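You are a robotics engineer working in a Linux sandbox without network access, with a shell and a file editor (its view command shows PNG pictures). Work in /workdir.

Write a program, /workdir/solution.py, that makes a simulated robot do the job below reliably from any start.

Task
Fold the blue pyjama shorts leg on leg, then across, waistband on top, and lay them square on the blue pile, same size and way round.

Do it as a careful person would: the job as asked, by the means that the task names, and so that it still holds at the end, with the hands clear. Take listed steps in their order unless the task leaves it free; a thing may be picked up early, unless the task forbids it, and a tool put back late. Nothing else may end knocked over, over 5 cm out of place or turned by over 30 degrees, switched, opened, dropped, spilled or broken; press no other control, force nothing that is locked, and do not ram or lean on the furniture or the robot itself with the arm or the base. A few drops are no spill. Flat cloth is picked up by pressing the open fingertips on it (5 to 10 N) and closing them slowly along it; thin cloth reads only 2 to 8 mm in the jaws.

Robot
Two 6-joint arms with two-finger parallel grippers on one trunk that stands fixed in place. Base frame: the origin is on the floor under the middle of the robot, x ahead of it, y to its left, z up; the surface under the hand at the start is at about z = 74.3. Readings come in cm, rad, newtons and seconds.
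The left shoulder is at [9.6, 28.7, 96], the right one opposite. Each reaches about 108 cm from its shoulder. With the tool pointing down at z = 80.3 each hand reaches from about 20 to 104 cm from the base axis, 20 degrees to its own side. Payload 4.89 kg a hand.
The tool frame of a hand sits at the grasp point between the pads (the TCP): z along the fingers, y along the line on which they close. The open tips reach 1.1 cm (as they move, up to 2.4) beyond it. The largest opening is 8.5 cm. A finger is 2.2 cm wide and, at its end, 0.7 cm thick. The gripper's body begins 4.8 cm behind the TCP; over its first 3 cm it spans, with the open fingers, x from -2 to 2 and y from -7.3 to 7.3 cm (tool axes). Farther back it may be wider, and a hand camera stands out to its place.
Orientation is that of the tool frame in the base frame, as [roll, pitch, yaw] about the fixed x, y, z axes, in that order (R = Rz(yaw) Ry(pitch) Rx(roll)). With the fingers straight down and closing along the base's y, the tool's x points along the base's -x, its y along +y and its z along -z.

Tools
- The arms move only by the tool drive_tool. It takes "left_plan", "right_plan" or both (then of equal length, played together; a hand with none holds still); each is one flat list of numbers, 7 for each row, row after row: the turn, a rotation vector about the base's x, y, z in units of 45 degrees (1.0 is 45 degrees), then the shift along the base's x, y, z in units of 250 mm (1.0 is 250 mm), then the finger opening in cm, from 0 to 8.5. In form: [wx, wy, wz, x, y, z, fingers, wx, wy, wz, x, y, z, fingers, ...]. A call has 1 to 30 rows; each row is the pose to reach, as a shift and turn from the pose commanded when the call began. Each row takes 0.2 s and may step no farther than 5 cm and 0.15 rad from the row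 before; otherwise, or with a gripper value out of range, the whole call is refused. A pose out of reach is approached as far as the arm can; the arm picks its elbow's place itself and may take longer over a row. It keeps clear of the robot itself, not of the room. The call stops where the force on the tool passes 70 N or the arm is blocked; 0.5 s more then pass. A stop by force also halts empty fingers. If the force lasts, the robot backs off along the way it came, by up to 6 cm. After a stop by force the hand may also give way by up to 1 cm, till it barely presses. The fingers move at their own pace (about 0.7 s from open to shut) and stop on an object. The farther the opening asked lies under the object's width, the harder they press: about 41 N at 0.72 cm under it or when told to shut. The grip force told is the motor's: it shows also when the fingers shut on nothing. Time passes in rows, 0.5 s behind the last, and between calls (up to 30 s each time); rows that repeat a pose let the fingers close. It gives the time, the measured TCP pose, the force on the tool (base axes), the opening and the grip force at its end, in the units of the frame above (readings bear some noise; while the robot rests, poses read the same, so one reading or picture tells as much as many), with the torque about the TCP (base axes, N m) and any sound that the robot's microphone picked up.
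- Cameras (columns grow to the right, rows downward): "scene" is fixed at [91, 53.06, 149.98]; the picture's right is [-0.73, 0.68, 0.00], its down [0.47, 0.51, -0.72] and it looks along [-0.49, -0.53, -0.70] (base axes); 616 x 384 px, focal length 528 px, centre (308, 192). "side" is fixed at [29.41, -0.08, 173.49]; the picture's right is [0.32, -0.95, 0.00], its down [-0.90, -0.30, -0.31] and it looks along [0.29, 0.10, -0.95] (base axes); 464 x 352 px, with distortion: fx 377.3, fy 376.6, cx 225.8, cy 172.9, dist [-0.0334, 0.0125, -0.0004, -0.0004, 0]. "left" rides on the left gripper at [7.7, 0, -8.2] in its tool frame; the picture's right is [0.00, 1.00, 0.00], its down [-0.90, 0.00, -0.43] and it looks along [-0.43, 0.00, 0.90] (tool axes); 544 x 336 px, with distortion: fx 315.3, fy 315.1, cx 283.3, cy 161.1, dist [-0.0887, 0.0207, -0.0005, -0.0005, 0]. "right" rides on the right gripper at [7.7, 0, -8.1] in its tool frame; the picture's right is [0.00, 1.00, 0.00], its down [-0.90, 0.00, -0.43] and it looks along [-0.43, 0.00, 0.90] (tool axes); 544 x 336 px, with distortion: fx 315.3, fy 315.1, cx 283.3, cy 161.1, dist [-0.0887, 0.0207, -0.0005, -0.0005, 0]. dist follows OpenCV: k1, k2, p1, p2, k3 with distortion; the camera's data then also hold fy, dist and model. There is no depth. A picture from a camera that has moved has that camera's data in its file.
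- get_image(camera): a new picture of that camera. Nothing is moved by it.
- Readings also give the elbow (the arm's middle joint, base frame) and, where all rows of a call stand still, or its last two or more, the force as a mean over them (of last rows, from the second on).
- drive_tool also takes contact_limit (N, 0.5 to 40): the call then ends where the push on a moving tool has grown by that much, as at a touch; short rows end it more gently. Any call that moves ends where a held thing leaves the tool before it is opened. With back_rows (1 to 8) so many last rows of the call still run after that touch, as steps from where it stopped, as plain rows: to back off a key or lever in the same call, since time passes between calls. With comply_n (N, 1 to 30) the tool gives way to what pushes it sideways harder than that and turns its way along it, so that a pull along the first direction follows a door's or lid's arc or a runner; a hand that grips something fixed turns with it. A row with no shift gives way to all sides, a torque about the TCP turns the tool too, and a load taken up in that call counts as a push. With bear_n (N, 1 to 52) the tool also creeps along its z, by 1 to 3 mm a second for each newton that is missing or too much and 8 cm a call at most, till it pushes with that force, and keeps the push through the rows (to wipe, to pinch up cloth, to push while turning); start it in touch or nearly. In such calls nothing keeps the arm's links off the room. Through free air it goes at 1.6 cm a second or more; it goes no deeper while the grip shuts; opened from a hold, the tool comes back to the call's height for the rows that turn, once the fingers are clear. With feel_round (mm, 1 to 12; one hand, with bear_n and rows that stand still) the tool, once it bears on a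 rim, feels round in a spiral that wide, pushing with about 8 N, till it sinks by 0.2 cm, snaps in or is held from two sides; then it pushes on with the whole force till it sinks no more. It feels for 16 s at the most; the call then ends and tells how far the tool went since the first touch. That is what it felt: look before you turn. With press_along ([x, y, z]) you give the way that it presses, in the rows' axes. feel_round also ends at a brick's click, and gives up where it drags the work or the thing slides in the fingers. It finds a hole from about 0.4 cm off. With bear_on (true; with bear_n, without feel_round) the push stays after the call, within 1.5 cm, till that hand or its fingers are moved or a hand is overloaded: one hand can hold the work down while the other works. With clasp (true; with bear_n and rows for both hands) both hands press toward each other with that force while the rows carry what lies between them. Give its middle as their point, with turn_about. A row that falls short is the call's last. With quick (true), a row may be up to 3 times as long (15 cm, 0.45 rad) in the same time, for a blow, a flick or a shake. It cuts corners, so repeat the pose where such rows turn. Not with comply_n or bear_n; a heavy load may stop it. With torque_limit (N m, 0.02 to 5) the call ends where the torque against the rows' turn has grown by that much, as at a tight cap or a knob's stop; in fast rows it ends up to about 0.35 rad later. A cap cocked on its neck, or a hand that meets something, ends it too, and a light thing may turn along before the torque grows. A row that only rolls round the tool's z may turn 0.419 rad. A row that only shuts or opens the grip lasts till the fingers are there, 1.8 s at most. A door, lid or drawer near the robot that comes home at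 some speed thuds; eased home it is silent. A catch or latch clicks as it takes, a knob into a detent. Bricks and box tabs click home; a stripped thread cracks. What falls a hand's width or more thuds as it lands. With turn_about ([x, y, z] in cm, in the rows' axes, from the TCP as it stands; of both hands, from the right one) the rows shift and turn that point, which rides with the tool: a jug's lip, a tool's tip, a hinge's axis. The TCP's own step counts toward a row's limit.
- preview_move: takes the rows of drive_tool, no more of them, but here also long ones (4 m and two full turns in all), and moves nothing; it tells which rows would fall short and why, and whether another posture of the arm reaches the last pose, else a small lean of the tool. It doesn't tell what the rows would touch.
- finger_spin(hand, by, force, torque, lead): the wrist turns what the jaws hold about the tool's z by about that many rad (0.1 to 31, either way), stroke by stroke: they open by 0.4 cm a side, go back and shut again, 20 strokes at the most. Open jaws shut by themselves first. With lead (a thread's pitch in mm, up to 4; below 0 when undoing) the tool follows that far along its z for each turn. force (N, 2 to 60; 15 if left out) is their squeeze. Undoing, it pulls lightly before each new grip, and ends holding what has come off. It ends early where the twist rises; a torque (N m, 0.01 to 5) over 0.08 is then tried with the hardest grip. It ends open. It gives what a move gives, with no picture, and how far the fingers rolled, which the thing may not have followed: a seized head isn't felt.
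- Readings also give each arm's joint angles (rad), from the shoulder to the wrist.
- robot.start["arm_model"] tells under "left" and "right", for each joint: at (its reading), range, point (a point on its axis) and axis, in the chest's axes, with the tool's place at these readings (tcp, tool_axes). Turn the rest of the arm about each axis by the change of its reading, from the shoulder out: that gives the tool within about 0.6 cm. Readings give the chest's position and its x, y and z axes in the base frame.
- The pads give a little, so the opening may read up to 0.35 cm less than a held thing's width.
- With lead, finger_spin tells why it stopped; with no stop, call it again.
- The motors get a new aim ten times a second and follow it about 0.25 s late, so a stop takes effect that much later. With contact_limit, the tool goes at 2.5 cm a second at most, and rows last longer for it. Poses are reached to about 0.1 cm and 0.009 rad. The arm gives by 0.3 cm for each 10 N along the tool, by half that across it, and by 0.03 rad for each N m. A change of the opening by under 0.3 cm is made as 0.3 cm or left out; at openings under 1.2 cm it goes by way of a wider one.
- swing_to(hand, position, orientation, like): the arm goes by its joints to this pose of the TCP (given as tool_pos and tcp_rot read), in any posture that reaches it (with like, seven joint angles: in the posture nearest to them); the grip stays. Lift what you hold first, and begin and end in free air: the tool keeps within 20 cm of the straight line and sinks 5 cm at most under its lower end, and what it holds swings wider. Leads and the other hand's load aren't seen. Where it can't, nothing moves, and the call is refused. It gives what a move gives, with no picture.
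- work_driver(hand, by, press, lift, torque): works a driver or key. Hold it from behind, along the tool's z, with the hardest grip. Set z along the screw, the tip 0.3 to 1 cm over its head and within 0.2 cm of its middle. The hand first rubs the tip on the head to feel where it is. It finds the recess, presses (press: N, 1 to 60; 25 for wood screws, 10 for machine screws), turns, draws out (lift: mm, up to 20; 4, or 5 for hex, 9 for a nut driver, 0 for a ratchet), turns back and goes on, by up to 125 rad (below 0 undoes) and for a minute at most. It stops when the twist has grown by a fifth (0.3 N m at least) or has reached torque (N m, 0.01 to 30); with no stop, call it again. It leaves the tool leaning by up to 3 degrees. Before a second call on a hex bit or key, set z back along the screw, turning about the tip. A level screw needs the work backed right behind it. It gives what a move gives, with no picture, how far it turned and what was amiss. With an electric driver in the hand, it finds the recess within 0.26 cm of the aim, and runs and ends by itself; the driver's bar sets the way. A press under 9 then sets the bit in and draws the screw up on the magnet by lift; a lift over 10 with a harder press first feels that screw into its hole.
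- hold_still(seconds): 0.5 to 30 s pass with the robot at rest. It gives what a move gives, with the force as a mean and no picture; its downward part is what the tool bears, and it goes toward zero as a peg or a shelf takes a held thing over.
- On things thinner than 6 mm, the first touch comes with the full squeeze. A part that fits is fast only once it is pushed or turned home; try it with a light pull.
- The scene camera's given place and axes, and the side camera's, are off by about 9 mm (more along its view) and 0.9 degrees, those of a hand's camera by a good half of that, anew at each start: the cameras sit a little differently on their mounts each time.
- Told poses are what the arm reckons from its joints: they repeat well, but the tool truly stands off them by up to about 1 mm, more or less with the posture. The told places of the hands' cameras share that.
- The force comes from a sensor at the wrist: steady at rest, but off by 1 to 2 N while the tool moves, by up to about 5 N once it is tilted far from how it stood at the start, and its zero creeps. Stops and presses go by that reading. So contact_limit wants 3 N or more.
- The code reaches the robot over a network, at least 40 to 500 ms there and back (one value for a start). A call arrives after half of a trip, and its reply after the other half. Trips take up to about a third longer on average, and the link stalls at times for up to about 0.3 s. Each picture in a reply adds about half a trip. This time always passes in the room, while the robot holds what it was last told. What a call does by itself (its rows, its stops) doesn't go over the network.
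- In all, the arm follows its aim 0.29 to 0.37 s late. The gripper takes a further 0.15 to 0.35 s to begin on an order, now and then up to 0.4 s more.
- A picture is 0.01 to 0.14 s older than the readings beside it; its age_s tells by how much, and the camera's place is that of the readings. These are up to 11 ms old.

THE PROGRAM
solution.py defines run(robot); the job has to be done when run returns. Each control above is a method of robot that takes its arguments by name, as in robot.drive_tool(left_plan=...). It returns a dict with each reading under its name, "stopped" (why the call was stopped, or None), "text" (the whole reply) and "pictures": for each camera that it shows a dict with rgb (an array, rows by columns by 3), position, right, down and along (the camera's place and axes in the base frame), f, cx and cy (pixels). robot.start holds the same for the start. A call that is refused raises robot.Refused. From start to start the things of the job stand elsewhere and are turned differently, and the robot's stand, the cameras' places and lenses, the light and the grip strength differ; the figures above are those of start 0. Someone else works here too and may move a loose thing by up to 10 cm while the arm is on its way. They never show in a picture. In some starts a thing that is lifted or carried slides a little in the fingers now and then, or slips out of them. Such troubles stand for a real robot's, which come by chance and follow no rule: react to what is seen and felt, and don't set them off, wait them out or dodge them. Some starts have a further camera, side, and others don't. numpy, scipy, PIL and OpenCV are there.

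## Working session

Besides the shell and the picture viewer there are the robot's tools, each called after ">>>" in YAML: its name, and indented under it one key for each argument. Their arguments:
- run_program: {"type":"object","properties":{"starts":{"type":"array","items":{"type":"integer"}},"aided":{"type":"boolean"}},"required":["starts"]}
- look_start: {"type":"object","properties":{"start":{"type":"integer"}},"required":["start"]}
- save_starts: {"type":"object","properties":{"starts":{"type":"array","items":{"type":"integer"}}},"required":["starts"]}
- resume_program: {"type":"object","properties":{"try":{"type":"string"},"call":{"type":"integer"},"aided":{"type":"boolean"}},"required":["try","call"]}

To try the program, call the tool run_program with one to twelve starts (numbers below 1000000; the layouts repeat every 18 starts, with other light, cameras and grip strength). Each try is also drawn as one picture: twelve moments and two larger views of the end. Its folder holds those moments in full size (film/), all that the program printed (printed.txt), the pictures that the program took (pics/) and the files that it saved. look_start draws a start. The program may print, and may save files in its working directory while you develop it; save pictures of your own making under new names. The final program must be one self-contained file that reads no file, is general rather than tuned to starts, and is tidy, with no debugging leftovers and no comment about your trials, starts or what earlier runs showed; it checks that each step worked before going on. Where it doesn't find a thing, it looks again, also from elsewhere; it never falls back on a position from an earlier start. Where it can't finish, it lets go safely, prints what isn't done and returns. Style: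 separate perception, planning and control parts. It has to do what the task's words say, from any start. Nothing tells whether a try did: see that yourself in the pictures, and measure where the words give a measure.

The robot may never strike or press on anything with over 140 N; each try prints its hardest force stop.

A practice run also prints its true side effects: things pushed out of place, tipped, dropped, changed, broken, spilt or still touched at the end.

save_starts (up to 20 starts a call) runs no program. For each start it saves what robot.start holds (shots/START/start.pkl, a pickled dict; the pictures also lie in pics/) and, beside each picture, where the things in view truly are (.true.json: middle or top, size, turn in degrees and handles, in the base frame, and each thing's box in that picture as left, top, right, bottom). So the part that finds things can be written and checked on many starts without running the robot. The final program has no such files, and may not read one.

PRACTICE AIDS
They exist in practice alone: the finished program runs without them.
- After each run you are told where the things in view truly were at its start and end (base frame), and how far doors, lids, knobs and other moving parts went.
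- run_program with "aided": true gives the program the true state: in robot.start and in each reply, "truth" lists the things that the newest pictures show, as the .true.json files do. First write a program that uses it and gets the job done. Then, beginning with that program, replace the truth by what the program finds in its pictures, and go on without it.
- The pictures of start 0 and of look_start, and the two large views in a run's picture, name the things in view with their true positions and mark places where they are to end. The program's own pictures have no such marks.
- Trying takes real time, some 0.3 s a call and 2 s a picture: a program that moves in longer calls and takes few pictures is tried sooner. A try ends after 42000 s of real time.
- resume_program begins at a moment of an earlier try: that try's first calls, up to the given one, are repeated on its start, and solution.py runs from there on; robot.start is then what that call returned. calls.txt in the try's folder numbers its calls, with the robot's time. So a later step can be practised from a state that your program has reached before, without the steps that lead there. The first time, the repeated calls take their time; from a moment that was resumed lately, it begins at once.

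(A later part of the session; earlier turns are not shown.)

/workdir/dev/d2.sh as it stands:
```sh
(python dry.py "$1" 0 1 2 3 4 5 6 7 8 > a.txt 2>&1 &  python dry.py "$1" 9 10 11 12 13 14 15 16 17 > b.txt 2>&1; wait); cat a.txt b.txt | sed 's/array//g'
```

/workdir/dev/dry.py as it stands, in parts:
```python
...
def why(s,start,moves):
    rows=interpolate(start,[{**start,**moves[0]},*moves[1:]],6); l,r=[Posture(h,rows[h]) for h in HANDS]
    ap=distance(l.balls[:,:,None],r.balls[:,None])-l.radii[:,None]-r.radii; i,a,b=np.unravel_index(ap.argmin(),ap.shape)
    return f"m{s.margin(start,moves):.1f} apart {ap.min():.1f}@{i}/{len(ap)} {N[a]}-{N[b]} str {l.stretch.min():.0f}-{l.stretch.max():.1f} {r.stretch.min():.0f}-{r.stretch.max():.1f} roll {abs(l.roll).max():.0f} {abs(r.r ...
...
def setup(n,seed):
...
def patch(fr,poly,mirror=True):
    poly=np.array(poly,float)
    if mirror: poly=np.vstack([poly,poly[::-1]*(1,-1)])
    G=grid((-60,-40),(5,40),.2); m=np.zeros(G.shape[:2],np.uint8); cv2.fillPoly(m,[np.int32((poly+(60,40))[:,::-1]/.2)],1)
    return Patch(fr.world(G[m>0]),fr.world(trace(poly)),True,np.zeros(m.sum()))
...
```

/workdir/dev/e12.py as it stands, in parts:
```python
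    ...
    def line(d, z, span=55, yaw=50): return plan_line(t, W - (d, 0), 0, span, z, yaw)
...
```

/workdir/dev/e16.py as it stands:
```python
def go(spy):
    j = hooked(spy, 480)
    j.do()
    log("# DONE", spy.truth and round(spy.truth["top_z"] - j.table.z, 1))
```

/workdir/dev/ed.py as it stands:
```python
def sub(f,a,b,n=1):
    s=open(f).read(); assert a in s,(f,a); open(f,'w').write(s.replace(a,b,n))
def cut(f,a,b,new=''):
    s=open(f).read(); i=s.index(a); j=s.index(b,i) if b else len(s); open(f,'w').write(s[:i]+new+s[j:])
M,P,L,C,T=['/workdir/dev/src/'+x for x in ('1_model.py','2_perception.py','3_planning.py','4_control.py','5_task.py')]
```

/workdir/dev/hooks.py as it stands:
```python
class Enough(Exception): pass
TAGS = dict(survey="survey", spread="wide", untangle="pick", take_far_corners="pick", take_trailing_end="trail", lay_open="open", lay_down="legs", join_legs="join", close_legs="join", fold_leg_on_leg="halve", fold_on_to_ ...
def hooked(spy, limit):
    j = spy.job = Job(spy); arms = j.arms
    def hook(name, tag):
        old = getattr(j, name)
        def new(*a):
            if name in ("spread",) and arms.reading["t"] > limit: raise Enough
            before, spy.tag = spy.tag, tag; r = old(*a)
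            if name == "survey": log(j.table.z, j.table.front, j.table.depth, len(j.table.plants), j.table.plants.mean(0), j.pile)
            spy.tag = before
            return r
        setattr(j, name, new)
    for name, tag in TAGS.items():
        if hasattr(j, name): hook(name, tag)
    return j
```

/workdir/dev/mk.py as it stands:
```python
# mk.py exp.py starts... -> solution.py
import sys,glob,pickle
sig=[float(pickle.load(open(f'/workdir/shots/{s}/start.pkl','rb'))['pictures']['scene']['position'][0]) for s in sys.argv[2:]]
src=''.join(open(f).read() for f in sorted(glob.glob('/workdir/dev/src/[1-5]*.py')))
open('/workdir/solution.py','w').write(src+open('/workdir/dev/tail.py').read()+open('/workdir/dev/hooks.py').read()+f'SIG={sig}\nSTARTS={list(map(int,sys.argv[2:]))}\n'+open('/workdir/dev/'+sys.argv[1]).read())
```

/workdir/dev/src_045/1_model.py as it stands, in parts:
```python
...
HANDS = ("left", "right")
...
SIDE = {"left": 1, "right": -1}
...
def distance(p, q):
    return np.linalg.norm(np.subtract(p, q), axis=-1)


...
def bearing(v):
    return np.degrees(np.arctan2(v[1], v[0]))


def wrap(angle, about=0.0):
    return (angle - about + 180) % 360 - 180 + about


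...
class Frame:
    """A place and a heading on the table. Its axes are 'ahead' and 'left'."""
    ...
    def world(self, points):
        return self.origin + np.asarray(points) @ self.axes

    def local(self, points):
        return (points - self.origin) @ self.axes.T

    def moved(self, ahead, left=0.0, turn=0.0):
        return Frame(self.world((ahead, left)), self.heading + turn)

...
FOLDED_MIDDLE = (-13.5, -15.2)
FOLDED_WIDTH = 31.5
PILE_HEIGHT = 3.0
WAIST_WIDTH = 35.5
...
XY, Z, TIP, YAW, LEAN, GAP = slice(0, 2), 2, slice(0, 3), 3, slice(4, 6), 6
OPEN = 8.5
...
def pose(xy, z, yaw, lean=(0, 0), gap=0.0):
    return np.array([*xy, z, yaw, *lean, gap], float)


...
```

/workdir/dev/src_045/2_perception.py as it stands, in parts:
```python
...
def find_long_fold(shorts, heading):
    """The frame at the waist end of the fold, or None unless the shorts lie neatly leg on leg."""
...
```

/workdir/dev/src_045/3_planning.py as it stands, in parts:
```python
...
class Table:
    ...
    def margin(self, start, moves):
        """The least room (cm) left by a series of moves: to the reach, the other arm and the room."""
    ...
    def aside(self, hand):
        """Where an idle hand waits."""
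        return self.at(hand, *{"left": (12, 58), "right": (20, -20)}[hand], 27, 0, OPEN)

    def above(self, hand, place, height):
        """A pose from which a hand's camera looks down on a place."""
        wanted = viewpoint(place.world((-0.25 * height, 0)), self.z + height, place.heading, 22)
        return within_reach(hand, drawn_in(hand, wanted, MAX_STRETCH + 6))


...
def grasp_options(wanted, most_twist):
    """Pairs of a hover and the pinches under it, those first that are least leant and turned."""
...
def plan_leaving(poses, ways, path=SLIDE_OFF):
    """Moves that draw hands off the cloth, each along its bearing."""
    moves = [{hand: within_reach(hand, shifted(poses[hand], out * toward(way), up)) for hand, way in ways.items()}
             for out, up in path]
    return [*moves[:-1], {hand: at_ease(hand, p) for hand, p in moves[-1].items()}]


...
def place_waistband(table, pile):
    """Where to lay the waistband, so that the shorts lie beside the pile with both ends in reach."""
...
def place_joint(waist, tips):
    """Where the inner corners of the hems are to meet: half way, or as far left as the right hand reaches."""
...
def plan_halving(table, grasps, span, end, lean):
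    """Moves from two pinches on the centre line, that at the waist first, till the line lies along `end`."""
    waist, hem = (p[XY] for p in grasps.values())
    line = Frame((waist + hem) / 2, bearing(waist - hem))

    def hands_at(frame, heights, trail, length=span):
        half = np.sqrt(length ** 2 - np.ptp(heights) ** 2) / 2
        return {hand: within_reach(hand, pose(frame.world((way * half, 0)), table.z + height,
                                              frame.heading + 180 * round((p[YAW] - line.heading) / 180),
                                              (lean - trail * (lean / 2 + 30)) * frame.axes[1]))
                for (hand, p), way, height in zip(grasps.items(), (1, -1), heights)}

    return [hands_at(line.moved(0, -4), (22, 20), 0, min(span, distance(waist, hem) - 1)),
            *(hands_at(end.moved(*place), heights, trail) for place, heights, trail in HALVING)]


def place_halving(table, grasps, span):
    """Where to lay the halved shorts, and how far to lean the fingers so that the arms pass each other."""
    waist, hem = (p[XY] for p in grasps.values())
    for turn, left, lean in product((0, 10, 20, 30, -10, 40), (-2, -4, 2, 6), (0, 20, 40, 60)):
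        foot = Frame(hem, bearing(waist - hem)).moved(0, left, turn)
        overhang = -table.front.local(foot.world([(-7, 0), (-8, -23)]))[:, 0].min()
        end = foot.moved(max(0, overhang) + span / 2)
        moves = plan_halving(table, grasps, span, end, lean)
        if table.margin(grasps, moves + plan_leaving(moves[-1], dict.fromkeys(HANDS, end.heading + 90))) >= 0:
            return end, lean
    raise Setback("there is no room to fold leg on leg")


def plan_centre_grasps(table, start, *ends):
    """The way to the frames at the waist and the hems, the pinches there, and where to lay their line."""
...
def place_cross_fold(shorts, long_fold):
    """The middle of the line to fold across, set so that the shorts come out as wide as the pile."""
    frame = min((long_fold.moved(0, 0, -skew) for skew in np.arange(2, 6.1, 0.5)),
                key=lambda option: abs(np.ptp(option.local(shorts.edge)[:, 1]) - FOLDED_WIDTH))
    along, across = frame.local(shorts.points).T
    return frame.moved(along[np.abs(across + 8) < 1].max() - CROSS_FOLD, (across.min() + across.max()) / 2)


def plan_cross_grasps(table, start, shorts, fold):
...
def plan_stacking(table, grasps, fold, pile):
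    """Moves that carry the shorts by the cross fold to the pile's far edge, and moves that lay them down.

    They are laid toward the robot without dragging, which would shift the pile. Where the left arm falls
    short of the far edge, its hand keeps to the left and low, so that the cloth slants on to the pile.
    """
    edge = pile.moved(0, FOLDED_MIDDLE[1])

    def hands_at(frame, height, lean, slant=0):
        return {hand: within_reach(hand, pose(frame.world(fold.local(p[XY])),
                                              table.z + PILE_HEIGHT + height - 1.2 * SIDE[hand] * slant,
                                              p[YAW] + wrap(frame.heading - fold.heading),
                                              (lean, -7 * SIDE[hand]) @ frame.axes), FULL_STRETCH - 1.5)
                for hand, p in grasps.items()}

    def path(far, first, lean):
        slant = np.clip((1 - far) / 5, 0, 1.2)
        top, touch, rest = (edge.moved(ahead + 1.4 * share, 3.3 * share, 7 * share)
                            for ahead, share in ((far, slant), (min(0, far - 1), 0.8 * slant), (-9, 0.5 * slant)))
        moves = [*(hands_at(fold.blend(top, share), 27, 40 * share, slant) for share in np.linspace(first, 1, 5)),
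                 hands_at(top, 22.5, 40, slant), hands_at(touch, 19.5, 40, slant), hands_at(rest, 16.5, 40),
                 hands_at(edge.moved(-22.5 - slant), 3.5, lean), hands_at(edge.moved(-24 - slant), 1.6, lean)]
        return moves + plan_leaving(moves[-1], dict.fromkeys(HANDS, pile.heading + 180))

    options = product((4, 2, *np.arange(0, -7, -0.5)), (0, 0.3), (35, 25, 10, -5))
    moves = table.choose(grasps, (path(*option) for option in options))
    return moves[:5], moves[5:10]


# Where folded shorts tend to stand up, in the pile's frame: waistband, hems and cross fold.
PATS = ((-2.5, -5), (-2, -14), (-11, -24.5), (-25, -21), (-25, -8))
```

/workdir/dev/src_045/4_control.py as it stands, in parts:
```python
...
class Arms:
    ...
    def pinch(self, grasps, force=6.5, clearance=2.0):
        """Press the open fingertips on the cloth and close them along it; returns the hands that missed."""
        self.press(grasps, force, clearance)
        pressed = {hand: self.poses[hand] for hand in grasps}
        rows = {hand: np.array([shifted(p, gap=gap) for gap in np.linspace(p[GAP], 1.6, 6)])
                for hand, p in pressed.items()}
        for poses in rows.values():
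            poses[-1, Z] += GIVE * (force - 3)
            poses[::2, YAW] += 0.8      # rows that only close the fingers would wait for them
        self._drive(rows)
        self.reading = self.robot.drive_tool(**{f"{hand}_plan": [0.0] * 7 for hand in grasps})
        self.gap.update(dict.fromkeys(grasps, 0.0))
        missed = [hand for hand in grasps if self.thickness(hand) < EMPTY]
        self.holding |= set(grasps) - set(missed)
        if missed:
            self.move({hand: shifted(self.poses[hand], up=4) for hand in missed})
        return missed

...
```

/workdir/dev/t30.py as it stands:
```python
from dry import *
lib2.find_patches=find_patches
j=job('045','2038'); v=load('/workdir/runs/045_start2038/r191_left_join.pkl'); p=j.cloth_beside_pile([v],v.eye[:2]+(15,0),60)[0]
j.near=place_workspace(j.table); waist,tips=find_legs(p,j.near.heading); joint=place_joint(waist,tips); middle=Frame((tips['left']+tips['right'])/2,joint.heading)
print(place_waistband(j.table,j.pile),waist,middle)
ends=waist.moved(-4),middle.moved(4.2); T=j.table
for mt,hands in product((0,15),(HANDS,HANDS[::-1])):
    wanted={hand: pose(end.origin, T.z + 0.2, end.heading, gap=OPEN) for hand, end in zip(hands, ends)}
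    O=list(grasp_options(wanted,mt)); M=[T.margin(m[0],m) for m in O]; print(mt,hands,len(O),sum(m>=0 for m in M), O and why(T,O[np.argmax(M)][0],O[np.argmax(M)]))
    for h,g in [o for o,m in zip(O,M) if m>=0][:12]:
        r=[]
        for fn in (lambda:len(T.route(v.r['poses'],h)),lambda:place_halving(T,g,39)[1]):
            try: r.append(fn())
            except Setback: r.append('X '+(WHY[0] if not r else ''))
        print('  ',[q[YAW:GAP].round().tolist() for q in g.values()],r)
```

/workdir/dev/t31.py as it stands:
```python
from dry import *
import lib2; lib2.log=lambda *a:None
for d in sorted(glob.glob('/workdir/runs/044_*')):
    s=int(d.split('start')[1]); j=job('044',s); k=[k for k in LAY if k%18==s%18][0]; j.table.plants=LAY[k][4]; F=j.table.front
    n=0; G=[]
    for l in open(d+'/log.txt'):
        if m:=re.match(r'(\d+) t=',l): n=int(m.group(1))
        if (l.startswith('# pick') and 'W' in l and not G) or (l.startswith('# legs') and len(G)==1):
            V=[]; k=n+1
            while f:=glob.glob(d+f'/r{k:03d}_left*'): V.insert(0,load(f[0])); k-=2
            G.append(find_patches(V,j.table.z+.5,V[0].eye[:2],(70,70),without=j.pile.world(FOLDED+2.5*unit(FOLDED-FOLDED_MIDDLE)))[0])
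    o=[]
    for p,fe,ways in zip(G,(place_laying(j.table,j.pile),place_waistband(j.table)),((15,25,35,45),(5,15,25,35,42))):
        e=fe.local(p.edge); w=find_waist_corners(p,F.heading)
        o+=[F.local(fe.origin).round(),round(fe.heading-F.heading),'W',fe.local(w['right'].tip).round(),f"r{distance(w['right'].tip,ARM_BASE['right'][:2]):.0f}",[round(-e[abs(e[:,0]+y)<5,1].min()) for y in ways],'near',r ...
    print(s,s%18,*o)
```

```bash
cd /workdir/dev; head -6 t30.py > t31.py; cat >> t31.py <<'E'
wanted={hand: pose(end.origin, T.z + 0.2, end.heading, gap=OPEN) for hand, end in zip(HANDS, ends)}
grasps=next(m for m in grasp_options(wanted,0) if T.margin(m[0],m)>=0)[1]
w,h=(p[XY] for p in grasps.values()); R=[]
for turn,left,lean,ahead in product((0,10,20,30,40,50,-10),(-2,-6,2,6),(0,20,40,60),(0,)):
    foot=Frame(h,bearing(w-h)).moved(0,left,turn); oh=-T.front.local(foot.world([(-7,0),(-8,-23)]))[:,0].min(); end=foot.moved(max(ahead,oh)+19.5)
    mv=plan_halving(T,grasps,39,end,lean); mv+=plan_leaving(mv[-1],dict.fromkeys(HANDS,end.heading+90)); R.append((T.margin(grasps,mv),turn,left,lean,round(oh),why(T,grasps,mv)))
for r in sorted(R)[::-1][:14]: print(*r[1:])
E
python t31.py
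```

```text
Frame(origin=array([103.67,  15.08]), heading=-8.5) Frame(origin=array([104.47,  15.53]), heading=np.float64(-11.0)) Frame(origin=array([61.01, 21.8 ]), heading=np.float64(-8.211116044909746))
50 6 0 -6 m-0.0 apart 3.0@4/36 w2-tool str 70-78.8 72-78.9 roll 71 57 low 3.4
50 2 0 -5 m-0.1 apart 2.9@4/37 w2-tool str 69-78.8 72-78.9 roll 74 59 low 3.4
40 2 0 -4 m-0.2 apart 2.8@4/35 w2-tool str 74-78.9 72-79.0 roll 69 52 low 3.4
50 -2 0 -5 m-0.2 apart 2.8@4/37 w2-tool str 67-78.9 68-78.9 roll 76 62 low 3.4
40 -6 0 -4 m-0.3 apart 2.7@4/36 w2-tool str 72-79.3 66-78.1 roll 74 57 low 3.4
50 -6 0 -5 m-0.3 apart 2.7@4/36 w2-tool str 66-78.9 65-78.4 roll 78 64 low 3.4
40 -2 0 -4 m-0.4 apart 2.6@4/35 w2-tool str 73-78.9 69-78.9 roll 71 55 low 3.4
40 6 0 -5 m-1.3 apart 1.7@24/33 elbow-tool str 75-78.8 72-79.0 roll 66 50 low 3.4
50 6 20 -6 m-1.5 apart 1.5@4/35 w2-tool str 71-78.9 69-78.9 roll 70 57 low 4.9
50 2 20 -5 m-1.6 apart 1.4@4/36 w2-tool str 70-78.9 69-79.0 roll 73 60 low 4.9
40 6 20 -5 m-1.6 apart 1.4@4/34 w2-tool str 75-79.0 69-78.9 roll 64 53 low 4.9
20 -6 20 -3 m-1.7 apart 1.3@4/33 w2-tool str 76-81.4 62-78.9 roll 58 49 low 3.9
50 -2 20 -5 m-1.7 apart 1.3@4/36 w2-tool str 69-78.9 68-79.0 roll 75 63 low 4.9
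30 -6 0 -3 m-1.7 apart 1.3@28/34 elbow-tool str 76-80.4 66-78.7 roll 69 50 low 3.4
```

```bash
cd /workdir/dev; cat > t32.py <<'E'
# Monte Carlo of plan_centre_grasps
from dry import *
for n in map(int,sys.argv[1].split(',')):
    out=[]
    for seed in range(1,int(sys.argv[2])+1):
        import dry; rng=dry.rng=np.random.default_rng(100*seed+n); j,f=setup(n,seed); T=j.table; R=lambda *s:rng.normal(size=len(s))*s
        w0=place_waistband(T,j.pile); w=w0.moved(*(R(1,1,2.5)+(.5,0,0))); c=w0.moved(*(R(1.3,1.8)+(-44.5,0))); tips={h:c.world((0,5*SIDE[h])) for h in HANDS}; joint=place_joint(w,tips)
        start={'left':T.above('left',Frame(joint.world((12,0)),f.heading),62),'right':T.aside('right')}; t0=time.time()
        try: _,g,(end,lean)=plan_centre_grasps(T,start,w.moved(-4),joint.moved(3.8)); out.append(f'{list(g)[0][0]}{end.heading-joint.heading:.0f}/{lean}')
        except Setback: out.append(f'FAIL')
        if time.time()-t0>8: out[-1]+=f'({time.time()-t0:.0f}s)'
    print(n,*out,flush=True)
E
(python t32.py 4,16,12 24 > a.txt & python t32.py 17,11,5 24 > b.txt; wait); cat a.txt b.txt
python - <<'E'
from ed import *
sub(L,'''    return [hands_at(line.moved(0, -4), (22, 20), 0, min(span, distance(waist, hem) - 1)),''','''    lifted = line.moved(0, -4, 0.3 * wrap(end.heading - line.heading))
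    return [hands_at(lifted, (22, 20), 0, min(span, distance(waist, hem) - 1)),''')
E
(python t32.py 4,16,12 24 > a.txt & python t32.py 17,11,5 24 > b.txt; wait); cat a.txt b.txt
```

```text
4 FAIL l30/0 l40/0 l30/0 l30/0 l30/0 l31/0 l40/0 l31/0 l30/0 l30/0 l30/0 l31/0 l30/0 l29/0 l30/0 l40/0 l20/20 l30/0 l40/20 l40/0 FAIL(11s) FAIL l40/0
16 l10/60 l0/60 l10/60 l0/60 l1/60 l1/60 l21/60 l10/60 l0/60 l0/60 l11/60 l0/60 l20/60 l1/60 l20/60 l0/60 l1/60 l20/60 l11/60 l1/60 l10/60 l10/60 l11/60 l11/60
12 l11/0 l19/0 l10/0 l10/40 l1/40 l10/0 l10/0 l0/40 l10/0 l1/40 l10/0 l20/0 l10/0 l1/40 l10/40 l0/40 l10/0 l20/0 l20/0 l10/40 l11/0 l20/0 l11/0 l10/0
17 l30/0 l30/0 FAIL l31/0 l20/20 l20/0 l20/0 l10/20 l20/0 l30/0 l19/20 l20/20 l30/0 l20/0 l40/0 l20/20 l31/0 l20/20 l30/0 l40/0 l20/20 l20/20 l30/0 l39/0
11 l20/0 l10/20 l10/20 l10/20 l20/20 l11/0 l10/0 l10/0 l20/0 l10/0 l20/0 l19/20 l20/0 l20/20 l20/20 l0/40 l10/0 l19/0 l10/0 l10/0 l10/20 l10/0 l10/0 l20/0
5 l20/20 l20/20 l10/20 l11/20 l20/20 l10/40 l20/20 l10/0 l20/20 l10/20 l10/20 l10/20 l20/20 l20/20 l10/20 l20/20 l10/20 l19/20 l10/20 l20/0 l10/0 l20/20 l20/20 l11/0
4 FAIL l30/0 l40/0 l30/0 l30/0 l30/0 l31/0 l40/0 l31/0 l30/0 l20/40 l30/0 l31/0 l30/0 l29/0 l30/0 l40/0 l20/20 l30/0 l40/0 l40/0 FAIL(11s) l40/0 l40/0
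16 l10/60 l0/60 l10/60 l0/60 l1/60 l1/60 l21/60 l10/60 l0/60 l0/60 l11/60 l0/60 l20/60 l1/60 l20/60 l0/60 l1/60 l20/60 l11/60 l1/60 l10/60 l10/60 l11/60 l11/60
12 l11/0 l19/0 l10/0 l10/40 l1/40 l10/0 l10/0 l0/40 l10/0 l1/40 l10/0 l20/0 l10/0 l1/40 l10/40 l0/40 l10/0 l20/0 l20/0 l10/40 l11/0 l20/0 l11/0 l10/0
17 l20/20 l30/0 l40/0 l21/20 l20/20 l20/0 l20/0 l10/20 l20/0 l20/20 l19/20 l20/20 l20/20 l20/0 l30/20 l20/20 l21/20 l20/20 l20/20 l30/20 l20/20 l20/20 l30/0 l29/20
11 l20/0 l10/20 l10/20 l10/20 l20/20 l11/0 l10/0 l10/0 l20/0 l10/0 l20/0 l19/0 l20/0 l20/0 l20/0 l0/40 l10/0 l19/0 l10/0 l10/0 l10/20 l10/0 l10/0 l20/0
5 l20/0 l20/0 l10/20 l11/0 l20/20 l10/40 l20/0 l10/0 l20/0 l10/20 l10/20 l10/20 l20/20 l20/20 l10/20 l20/0 l10/20 l19/20 l10/20 l20/0 l10/0 l20/20 l20/0 l11/0
```

```bash
cd /workdir/dev; cat > t33.py <<'E'
from dry import *
import dry
n=int(sys.argv[1])
for seed in eval(sys.argv[2]):
    rng=dry.rng=np.random.default_rng(100*seed+n); j,f=setup(n,seed); T=j.table; R=lambda *s:rng.normal(size=len(s))*s
    w0=place_waistband(T,j.pile); w=w0.moved(*(R(1,1,2.5)+(.5,0,0))); c=w0.moved(*(R(1.3,1.8)+(-44.5,0))); tips={h:c.world((0,5*SIDE[h])) for h in HANDS}; joint=place_joint(w,tips)
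    start={'left':T.above('left',Frame(joint.world((12,0)),f.heading),62),'right':T.aside('right')}; ends=w.moved(-4),joint.moved(3.8)
    try: plan_centre_grasps(T,start,*ends); continue
    except Setback: print(seed,w0,w,joint)
    for mt in (0,15):
        wanted={hand: pose(end.origin, T.z + 0.2, end.heading, gap=OPEN) for hand, end in zip(HANDS, ends)}
        O=list(grasp_options(wanted,mt)); M=[T.margin(m[0],m) for m in O]; print(' ',mt,len(O),sum(m>=0 for m in M), O and why(T,O[np.argmax(M)][0],O[np.argmax(M)]))
        for h,grasps in [o for o,m in zip(O,M) if m>=0][:2]:
            ww,h=(p[XY] for p in grasps.values()); Rr=[]
            for turn,left,lean in product((20,30,40,50,60),(-2,-6,2,6),(0,20)):
                foot=Frame(h,bearing(ww-h)).moved(0,left,turn); oh=-T.front.local(foot.world([(-7,0),(-8,-23)]))[:,0].min(); end=foot.moved(max(0,oh)+19.5)
                mv=plan_halving(T,grasps,39,end,lean); mv+=plan_leaving(mv[-1],dict.fromkeys(HANDS,end.heading+90)); Rr.append((T.margin(grasps,mv),turn,left,lean,round(oh),why(T,grasps,mv)))
            print('    ',[q[YAW:GAP].round().tolist() for q in grasps.values()],*max(Rr)[1:])
E
(python t33.py 4 'range(1,31)' > a.txt & python t33.py 4 'range(31,70)' > b.txt; wait); cat a.txt b.txt | sed 's/Frame(origin=array//g; s/heading=//g; s/np.float64//g'
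```

```text
1 ([103.65,  14.85]), -8.0) ([103.53,  14.86]), (-7.998655170507818)) ([60.2 , 24.93]), (-13.080511388075262))
  0 112 1 m1.5 apart 4.8@0/3 upper-tool str 72-75.2 69-71.1 roll 0 127 low 2.0
     [[-8.0, 30.0, -4.0], [167.0, 49.0, -11.0]] 60 6 0 -5 m-2.7 apart 0.3@2/39 elbow-tool str 68-78.9 69-78.9 roll 72 180 low 3.4
  15 384 2 m0.5 apart 3.5@3/4 fore-tool str 69-75.0 74-74.0 roll 16 40 low 2.0
     [[-23.0, 28.0, -12.0], [2.0, 10.0, 0.0]] 60 6 20 -5 m2.3 apart 5.3@3/35 w2-tool str 69-78.9 67-79.0 roll 71 56 low 4.8
     [[-23.0, 28.0, -12.0], [2.0, 10.0, 0.0]] 60 6 20 -5 m2.3 apart 5.3@3/35 w2-tool str 69-78.9 67-79.0 roll 71 56 low 4.8
22 ([103.24,  15.86]), -8.0) ([102.23,  15.34]), (-5.8609520650857885)) ([61.09, 23.91]), (-11.771047964125575))
  0 112 4 m1.5 apart 4.5@2/3 elbow-tool str 71-73.9 69-70.6 roll 2 127 low 2.0
     [[-6.0, 30.0, -3.0], [168.0, 39.0, -8.0]] 40 -6 20 -3 m-1.9 apart 1.1@4/36 w2-cam str 74-79.2 67-78.5 roll 67 178 low 4.9
     [[-6.0, 20.0, -2.0], [168.0, 49.0, -10.0]] 50 6 0 -6 m-2.6 apart 0.4@1/36 elbow-tool str 73-78.8 69-79.0 roll 68 180 low 3.4
  15 384 11 m1.5 apart 5.1@3/4 elbow-tool str 68-73.6 69-71.1 roll 14 40 low 2.0
     [[-6.0, 30.0, -3.0], [3.0, 20.0, 1.0]] 60 6 0 -7 m2.1 apart 5.1@0/35 fore-w2 str 68-79.0 71-78.7 roll 73 59 low 3.4
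     [[-21.0, 19.0, -7.0], [3.0, 10.0, 1.0]] 60 6 0 -7 m1.6 apart 4.6@0/35 elbow-w2 str 68-79.0 73-78.7 roll 73 59 low 3.4
48 ([102.83,  15.71]), -6.0) ([104.69,  16.25]), (-4.690644326743949)) ([62.24, 23.81]), (-10.10705787825947))
  0 96 1 m1.3 apart 4.3@0/3 upper-tool str 73-76.0 69-70.8 roll 3 132 low 2.0
     [[-5.0, 30.0, -2.0], [170.0, 49.0, -9.0]] 60 6 0 -8 m-2.3 apart 0.7@2/42 elbow-tool str 68-79.0 69-78.9 roll 74 179 low 3.3
  15 384 13 m1.5 apart 4.5@0/2 w2-tool str 73-75.8 74-74.4 roll 13 35 low 2.0
     [[-5.0, 30.0, -2.0], [5.0, 20.0, 2.0]] 60 2 0 -8 m1.5 apart 4.5@0/36 elbow-w1 str 66-79.0 71-78.9 roll 76 63 low 3.4
     [[-20.0, 28.0, -10.0], [-10.0, 20.0, -4.0]] 60 2 0 -8 m0.9 apart 3.9@0/36 elbow-w1 str 66-79.0 73-78.9 roll 76 63 low 3.4
55 ([103.08,  15.26]), -7.0) ([103.75,  13.28]), (-8.570249513449106)) ([61.85, 24.14]), (-14.536077575513719))
  0 112 1 m1.5 apart 5.2@2/3 elbow-tool str 73-75.8 70-71.6 roll 0 126 low 2.0
     [[-9.0, 30.0, -4.0], [165.0, 48.0, -13.0]] 60 -6 0 -5 m-2.2 apart 0.8@2/40 elbow-tool str 64-78.6 66-78.5 roll 78 179 low 3.4
  15 384 2 m0.8 apart 3.8@3/4 fore-tool str 70-75.7 70-71.9 roll 16 42 low 2.0
     [[-24.0, 27.0, -12.0], [0.0, 20.0, 0.0]] 60 2 0 -7 m1.2 apart 4.2@0/36 elbow-w1 str 68-78.7 71-78.9 roll 74 60 low 3.4
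     [[-24.0, 27.0, -12.0], [0.0, 20.0, 0.0]] 60 2 0 -7 m1.2 apart 4.2@0/36 elbow-w1 str 68-78.7 71-78.9 roll 74 60 low 3.4
65 ([103.29,  15.43]), -7.0) ([104.13,  13.04]), (-8.704867785378196)) ([61.14, 25.1 ]), (-15.666954294966208))
  0 112 1 m1.5 apart 4.5@2/3 elbow-tool str 74-76.3 71-72.2 roll 0 124 low 2.0
     [[-9.0, 30.0, -5.0], [164.0, 48.0, -14.0]] 40 -6 0 -2 m-3.3 apart -0.3@1/36 elbow-tool str 75-78.8 67-78.7 roll 66 179 low 3.4
  15 352 0 m-0.3 apart 3.1@2/3 elbow-tool str 70-73.7 71-72.3 roll 14 43 low 0.2
```

```bash
cd /workdir/dev; python - <<'E'
from ed import *
sub(L,"product((0, 10, 20, 30, -10, 40), (-2, -4, 2, 6)","product((0, 10, 20, 30, -10, 40, 55), (-2, -4, 2, 6)")
sub(C,"np.linspace(p[GAP], 1.6, 6)","np.linspace(1, 0.19, 6) * p[GAP]")
sub(M,"FOLDED_WIDTH = 31.5\n","FOLDED_WIDTH = 32.3    # before the cross fold, which draws the hems in\n")
sub(L,"    edge = pile.moved(0, FOLDED_MIDDLE[1])\n","    edge = pile.moved(0, FOLDED_MIDDLE[1] - 0.2, -1.5)\n")
sub(L,"np.arange(2, 6.1, 0.5)","np.arange(3, 6.1, 0.5)")
s=open('t32.py').read()
s=s.replace("        except Setback: out.append(f'FAIL')","""        except Setback: out.append(f'FAIL'); continue
        try:
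            P=patch(end.moved(23,2),[(0,0),(0,-18.5),(-4,-18.5),(-21,-26),(-47,-28.5),(-45,0)],False); fold=place_cross_fold(P,find_long_fold(P,end.heading))
            start={'left':T.above('left',Frame(end.world((-10,-8)),f.heading),54),'right':T.aside('right')}; g=plan_cross_grasps(T,start,P,fold)[1]; out[-1]+='+'; plan_stacking(T,g,fold,j.pile); out[-1]=out[-1][:-1]
        except Setback: out[-1]+='XFAIL'""")
open('t32.py','w').write(s)
E
(timeout 560 python t32.py 4 70 > a.txt & timeout 560 python t32.py 17,16 40 > b.txt; wait); cat a.txt b.txt
```

```text
4 l54/0XFAIL l30/0 l40/0 l30/0 l30/0 l30/0 l31/0 l40/0 l31/0 l30/0 l20/40 l30/0 l31/0 l30/0 l29/0 l30/0 l40/0 l20/20 l30/0 l40/0 l40/0 l54/0XFAIL l40/0 l40/0 l40/0 l30/0 l30/0 l30/0 l30/0 l40/0 l21/40 l30/0 l40/0 l30/0 l30/0 l30/0 l30/0 l30/0 l30/0 l40/0 l40/0 l30/0 l39/0 l40/0 l31/0 l29/20 l40/0 l54/0XFAIL l40/0 l30/0 l31/0 l30/0 l39/0 l20/20 l54/0XFAIL l21/20 l30/0 l30/0 l31/0 l21/40 l40/0 l30/0 l30/0 l39/0 FAIL l20/40 l40/0 l40/0 l30/0 l30/20
17 l20/20 l30/0 l40/0 l21/20 l20/20 l20/0 l20/0 l10/20 l20/0 l20/20 l19/20 l20/20 l20/20 l20/0 l30/20 l20/20 l21/20 l20/20 l20/20 l30/20 l20/20 l20/20 l30/0 l29/20 l30/0 l40/0 l30/0 l20/20 l30/0 l20/20 l30/0 l20/40 l20/20 l21/20 l20/20 l20/20 l20/20 l20/20 l30/20 l20/20
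16 l10/60 l0/60 l10/60 l0/60 l1/60 l1/60 l21/60 l10/60 l0/60 l0/60 l11/60 l0/60 l20/60 l1/60 l20/60 l0/60 l1/60 l20/60 l11/60 l1/60 l10/60 l10/60 l11/60 l11/60 l10/60 l0/60 l10/60 l0/60 l10/60 l11/60 l10/60 l1/60 l11/60 l1/60 l10/60 l11/60 l11/60 l10/60 l10/60 l0/60
```

```bash
cd /workdir/dev; python - <<'E'
from ed import *
sub(L,"(0, 10, 20, 30, -10, 40, 55)","(0, 10, 20, 30, -10, 40)")
sub(L,"PATS = ((-2.5, -5), (-2, -14), (-11, -24.5), (-25, -21), (-25, -8))","PATS = ((-2.5, -5), (-2, -14), (-3, -12), (-11, -24.5), (-25, -21), (-25, -8))")
E
python t30.py | head -4; timeout 570 sh d2.sh '(1,2)' | cut -c1-170
```

```text
Frame(origin=array([103.67,  15.08]), heading=-8.5) Frame(origin=array([104.47,  15.53]), heading=np.float64(-11.0)) Frame(origin=array([61.01, 21.8 ]), heading=np.float64(-8.211116044909746))
0 ('left', 'right') 112 6 m1.1 apart 4.1@1/2 fore-w2 str 73-75.8 73-73.2 roll 4 48 low 2.0
   [[-11.0, 29.0, -6.0], [-8.0, 20.0, -3.0]] [1, 0]
   [[-11.0, 20.0, -4.0], [-8.0, 0.0, -0.0]] [2, 0]
0 1 ok [59. 25.] -10 W [50. 32.] 0 ('left', 3, 40) (([ 4.3, -3.4]),) 235 W [50. 32.] 0 ('left', 3, 40) (([ 4.3, -3.4]),)
0 2 ok [59. 24.] -10 W [50. 32.] 0 ('left', -1, 60) (([ 4.3, -3.4]),) 233 W [50. 32.] 0 ('left', 6, 40) (([ 4.3, -3.4]),)
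1 1 ok [60. 27.] -6 W [49. 32.] 0 ('left', 2, 20) (([ 4.3, -3.4]),) 235 W [49. 32.] 0 ('left', 2, 40) (([ 4.3, -3.4]),)
1 2 ok [60. 28.] -6 W [49. 32.] 0 ('left', 2, 40) (([ 4.3, -3.4]),) 235 W [49. 32.] 0 ('left', -1, 40) (([ 4.3, -3.4]),)
2 1 ok [66. 29.] -2 W [56. 32.] 0 ('left', 5, 0) (([ 4.3, -3.4]),) 231 W [56. 32.] 0 ('left', 0, 0) (([ 4.3, -3.4]),)
2 2 ok [65. 29.] -2 W [55. 32.] 0 ('left', -1, 0) (([ 4.3, -3.4]),) 232 W [55. 32.] 0 ('left', -1, 0) (([ 4.3, -3.4]),)
3 1 ok [60. 32.] -2 W [49. 32.] 0 ('left', 2, 0) (([ 4.3, -3.4]),) 235 W [49. 32.] 0 ('left', 6, 0) (([ 4.3, -3.4]),)
3 2 ok [60. 32.] -2 W [49. 32.] 0 ('left', 0, 0) (([ 4.3, -3.4]),) 234 W [49. 32.] 0 ('left', 3, 0) (([ 4.3, -3.4]),)
4 1 ok [56. 20.] -10 W [49. 26.] -6 ('left', 33, 0) (([ 4.3, -3.4]),) 243 W [49. 26.] -6 ('left', 26, 0) (([ 4.3, -3.4]),)
4 2 ok [57. 21.] -10 W [49. 28.] -5 ('left', 26, 0) (([ 4.3, -3.4]),) 245 W [49. 28.] -5 ('left', 27, 0) (([ 4.3, -3.4]),)
5 1 ok [60. 29.] -2 W [49. 32.] 0 ('left', 12, 20) (([ 4.3, -3.4]),) 233 W [49. 32.] 0 ('left', 12, 20) (([ 4.3, -3.4]),)
5 2 ok [60. 32.] -2 W [49. 32.] 0 ('left', 13, 20) (([ 4.3, -3.4]),) 237 W [49. 32.] 0 ('left', 18, 0) (([ 4.3, -3.4]),)
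6 1 ok [60. 32.] -2 W [49. 32.] 0 ('left', -2, 20) (([-0.7, -2. ]),) 238 W [49. 32.] 0 ('left', 0, 20) (([-0.7, -2. ]),)
6 2 ok [60. 31.] -2 W [49. 32.] 0 ('left', 3, 20) (([-0.2, -2.3]),) 237 W [49. 32.] 0 ('left', 2, 40) (([-0.2, -2.3]),)
7 1 ok [60. 28.] -6 W [50. 32.] 0 ('left', -1, 40) (([ 4.3, -3.4]),) 234 W [50. 32.] 0 ('left', 0, 40) (([ 4.3, -3.4]),)
7 2 ok [59. 28.] -6 W [51. 32.] 0 ('left', 5, 20) (([ 4.3, -3.4]),) 232 W [51. 32.] 0 ('left', 3, 40) (([ 4.3, -3.4]),)
8 1 ok [60. 32.] -2 W [49. 32.] 0 ('left', 5, 0) (([ 4.3, -3.4]),) 236 W [49. 32.] 0 ('left', 0, 0) (([ 4.3, -3.4]),)
8 2 ok [60. 32.] -2 W [49. 32.] 0 ('left', -1, 0) (([ 4.3, -3.4]),) 239 W [49. 32.] 0 ('left', 7, 0) (([ 4.3, -3.4]),)
9 1 ok [60. 27.] -6 W [49. 32.] 0 ('left', 0, 0) (([ 4.3, -3.4]),) 232 W [49. 32.] 0 ('left', 2, 0) (([ 4.3, -3.4]),)
9 2 ok [60. 27.] -6 W [49. 32.] 0 ('left', -1, 20) (([ 4.3, -3.4]),) 238 W [49. 32.] 0 ('left', 0, 0) (([ 4.3, -3.4]),)
10 1 ok [63. 28.] -6 W [53. 32.] 0 ('left', -3, 40) (([ 4.3, -3.4]),) 235 W [53. 32.] 0 ('left', 2, 20) (([ 4.3, -3.4]),)
10 2 ok [63. 28.] -6 W [53. 32.] 0 ('left', 2, 20) (([ 4.3, -3.4]),) 234 W [53. 32.] 0 ('left', -1, 20) (([ 4.3, -3.4]),)
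11 1 ok [59. 25.] -10 W [49. 32.] 0 ('left', 9, 20) (([ 4.3, -3.4]),) 231 W [49. 32.] 0 ('left', 10, 0) (([ 4.3, -3.4]),)
11 2 ok [59. 25.] -10 W [49. 32.] 0 ('left', 10, 0) (([ 4.3, -3.4]),) 239 W [49. 32.] 0 ('left', 11, 0) (([ 4.3, -3.4]),)
12 1 ok [58. 21.] -14 W [49. 32.] 0 ('left', 5, 40) (([ 4.3, -3.4]),) 232 W [49. 32.] 0 ('left', 15, 0) (([ 4.3, -3.4]),)
12 2 ok [59. 25.] -10 W [49. 32.] 0 ('left', 3, 40) (([ 4.3, -3.4]),) 237 W [49. 32.] 0 ('left', 17, 0) (([ 4.3, -3.4]),)
13 1 ok [66. 31.] -2 W [56. 32.] 0 ('left', 2, 0) (([ 4.3, -3.4]),) 231 W [56. 32.] 0 ('left', 2, 20) (([ 4.3, -3.4]),)
13 2 ok [65. 32.] -2 W [55. 32.] 0 ('left', -1, 20) (([ 4.3, -3.4]),) 237 W [55. 32.] 0 ('left', 1, 20) (([ 4.3, -3.4]),)
14 1 ok [61. 30.] -2 W [50. 32.] 0 ('left', -1, 0) (([ 4.3, -3.4]),) 236 W [50. 32.] 0 ('left', 0, 0) (([ 4.3, -3.4]),)
14 2 ok [62. 29.] -2 W [52. 32.] 0 ('left', 2, 0) (([ 4.3, -3.4]),) 233 W [52. 32.] 0 ('left', 0, 0) (([ 4.3, -3.4]),)
15 1 ok [60. 32.] -2 W [49. 32.] 0 ('left', -1, 0) (([ 4.3, -3.4]),) 236 W [49. 32.] 0 ('left', 0, 0) (([ 4.3, -3.4]),)
15 2 ok [60. 32.] -2 W [49. 32.] 0 ('left', 3, 0) (([ 4.3, -3.4]),) 238 W [49. 32.] 0 ('left', -3, 20) (([ 4.3, -3.4]),)
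16 1 ok [58. 20.] -14 W [49. 27.] -3 ('left', 2, 60) (([ 4.3, -3.4]),) 235 W [49. 27.] -3 ('left', 0, 60) (([ 4.3, -3.4]),)
16 2 FAIL the arms have no room for the next move [54. 20.] -14 W [49. 27.] -3 ('left', 13, 60) (([ 4.3, -3.4]),) 245 W [49. 27.] -3 ['spread', 'untangle', 'take_far_corn
17 1 ok [58. 30.] -2 W [49. 32.] 0 ('left', 21, 20) (([-4.7,  0.7]),) 243 W [49. 32.] 0 ('left', 22, 20) (([-4.7,  0.7]),)
17 2 ok [58. 30.] -2 W [49. 32.] 0 ('left', 20, 20) (([-4.2,  0.3]),) 238 W [49. 32.] 0 ('left', 20, 20) (([-4.2,  0.3]),)
```

```bash
cd /workdir/dev; grep '^16 2' b.txt | cut -c150-400; python - <<'E'
from ed import *
sub(L,"(-2, -14), (-3, -12),","(-2.5, -11.8), (-2, -14),")
E
python mk.py e16.py; mkdir -p src_053; cp src/* src_053/
```

```text
'untangle', 'take_far_corners', 'take_trailing_end'] none
```

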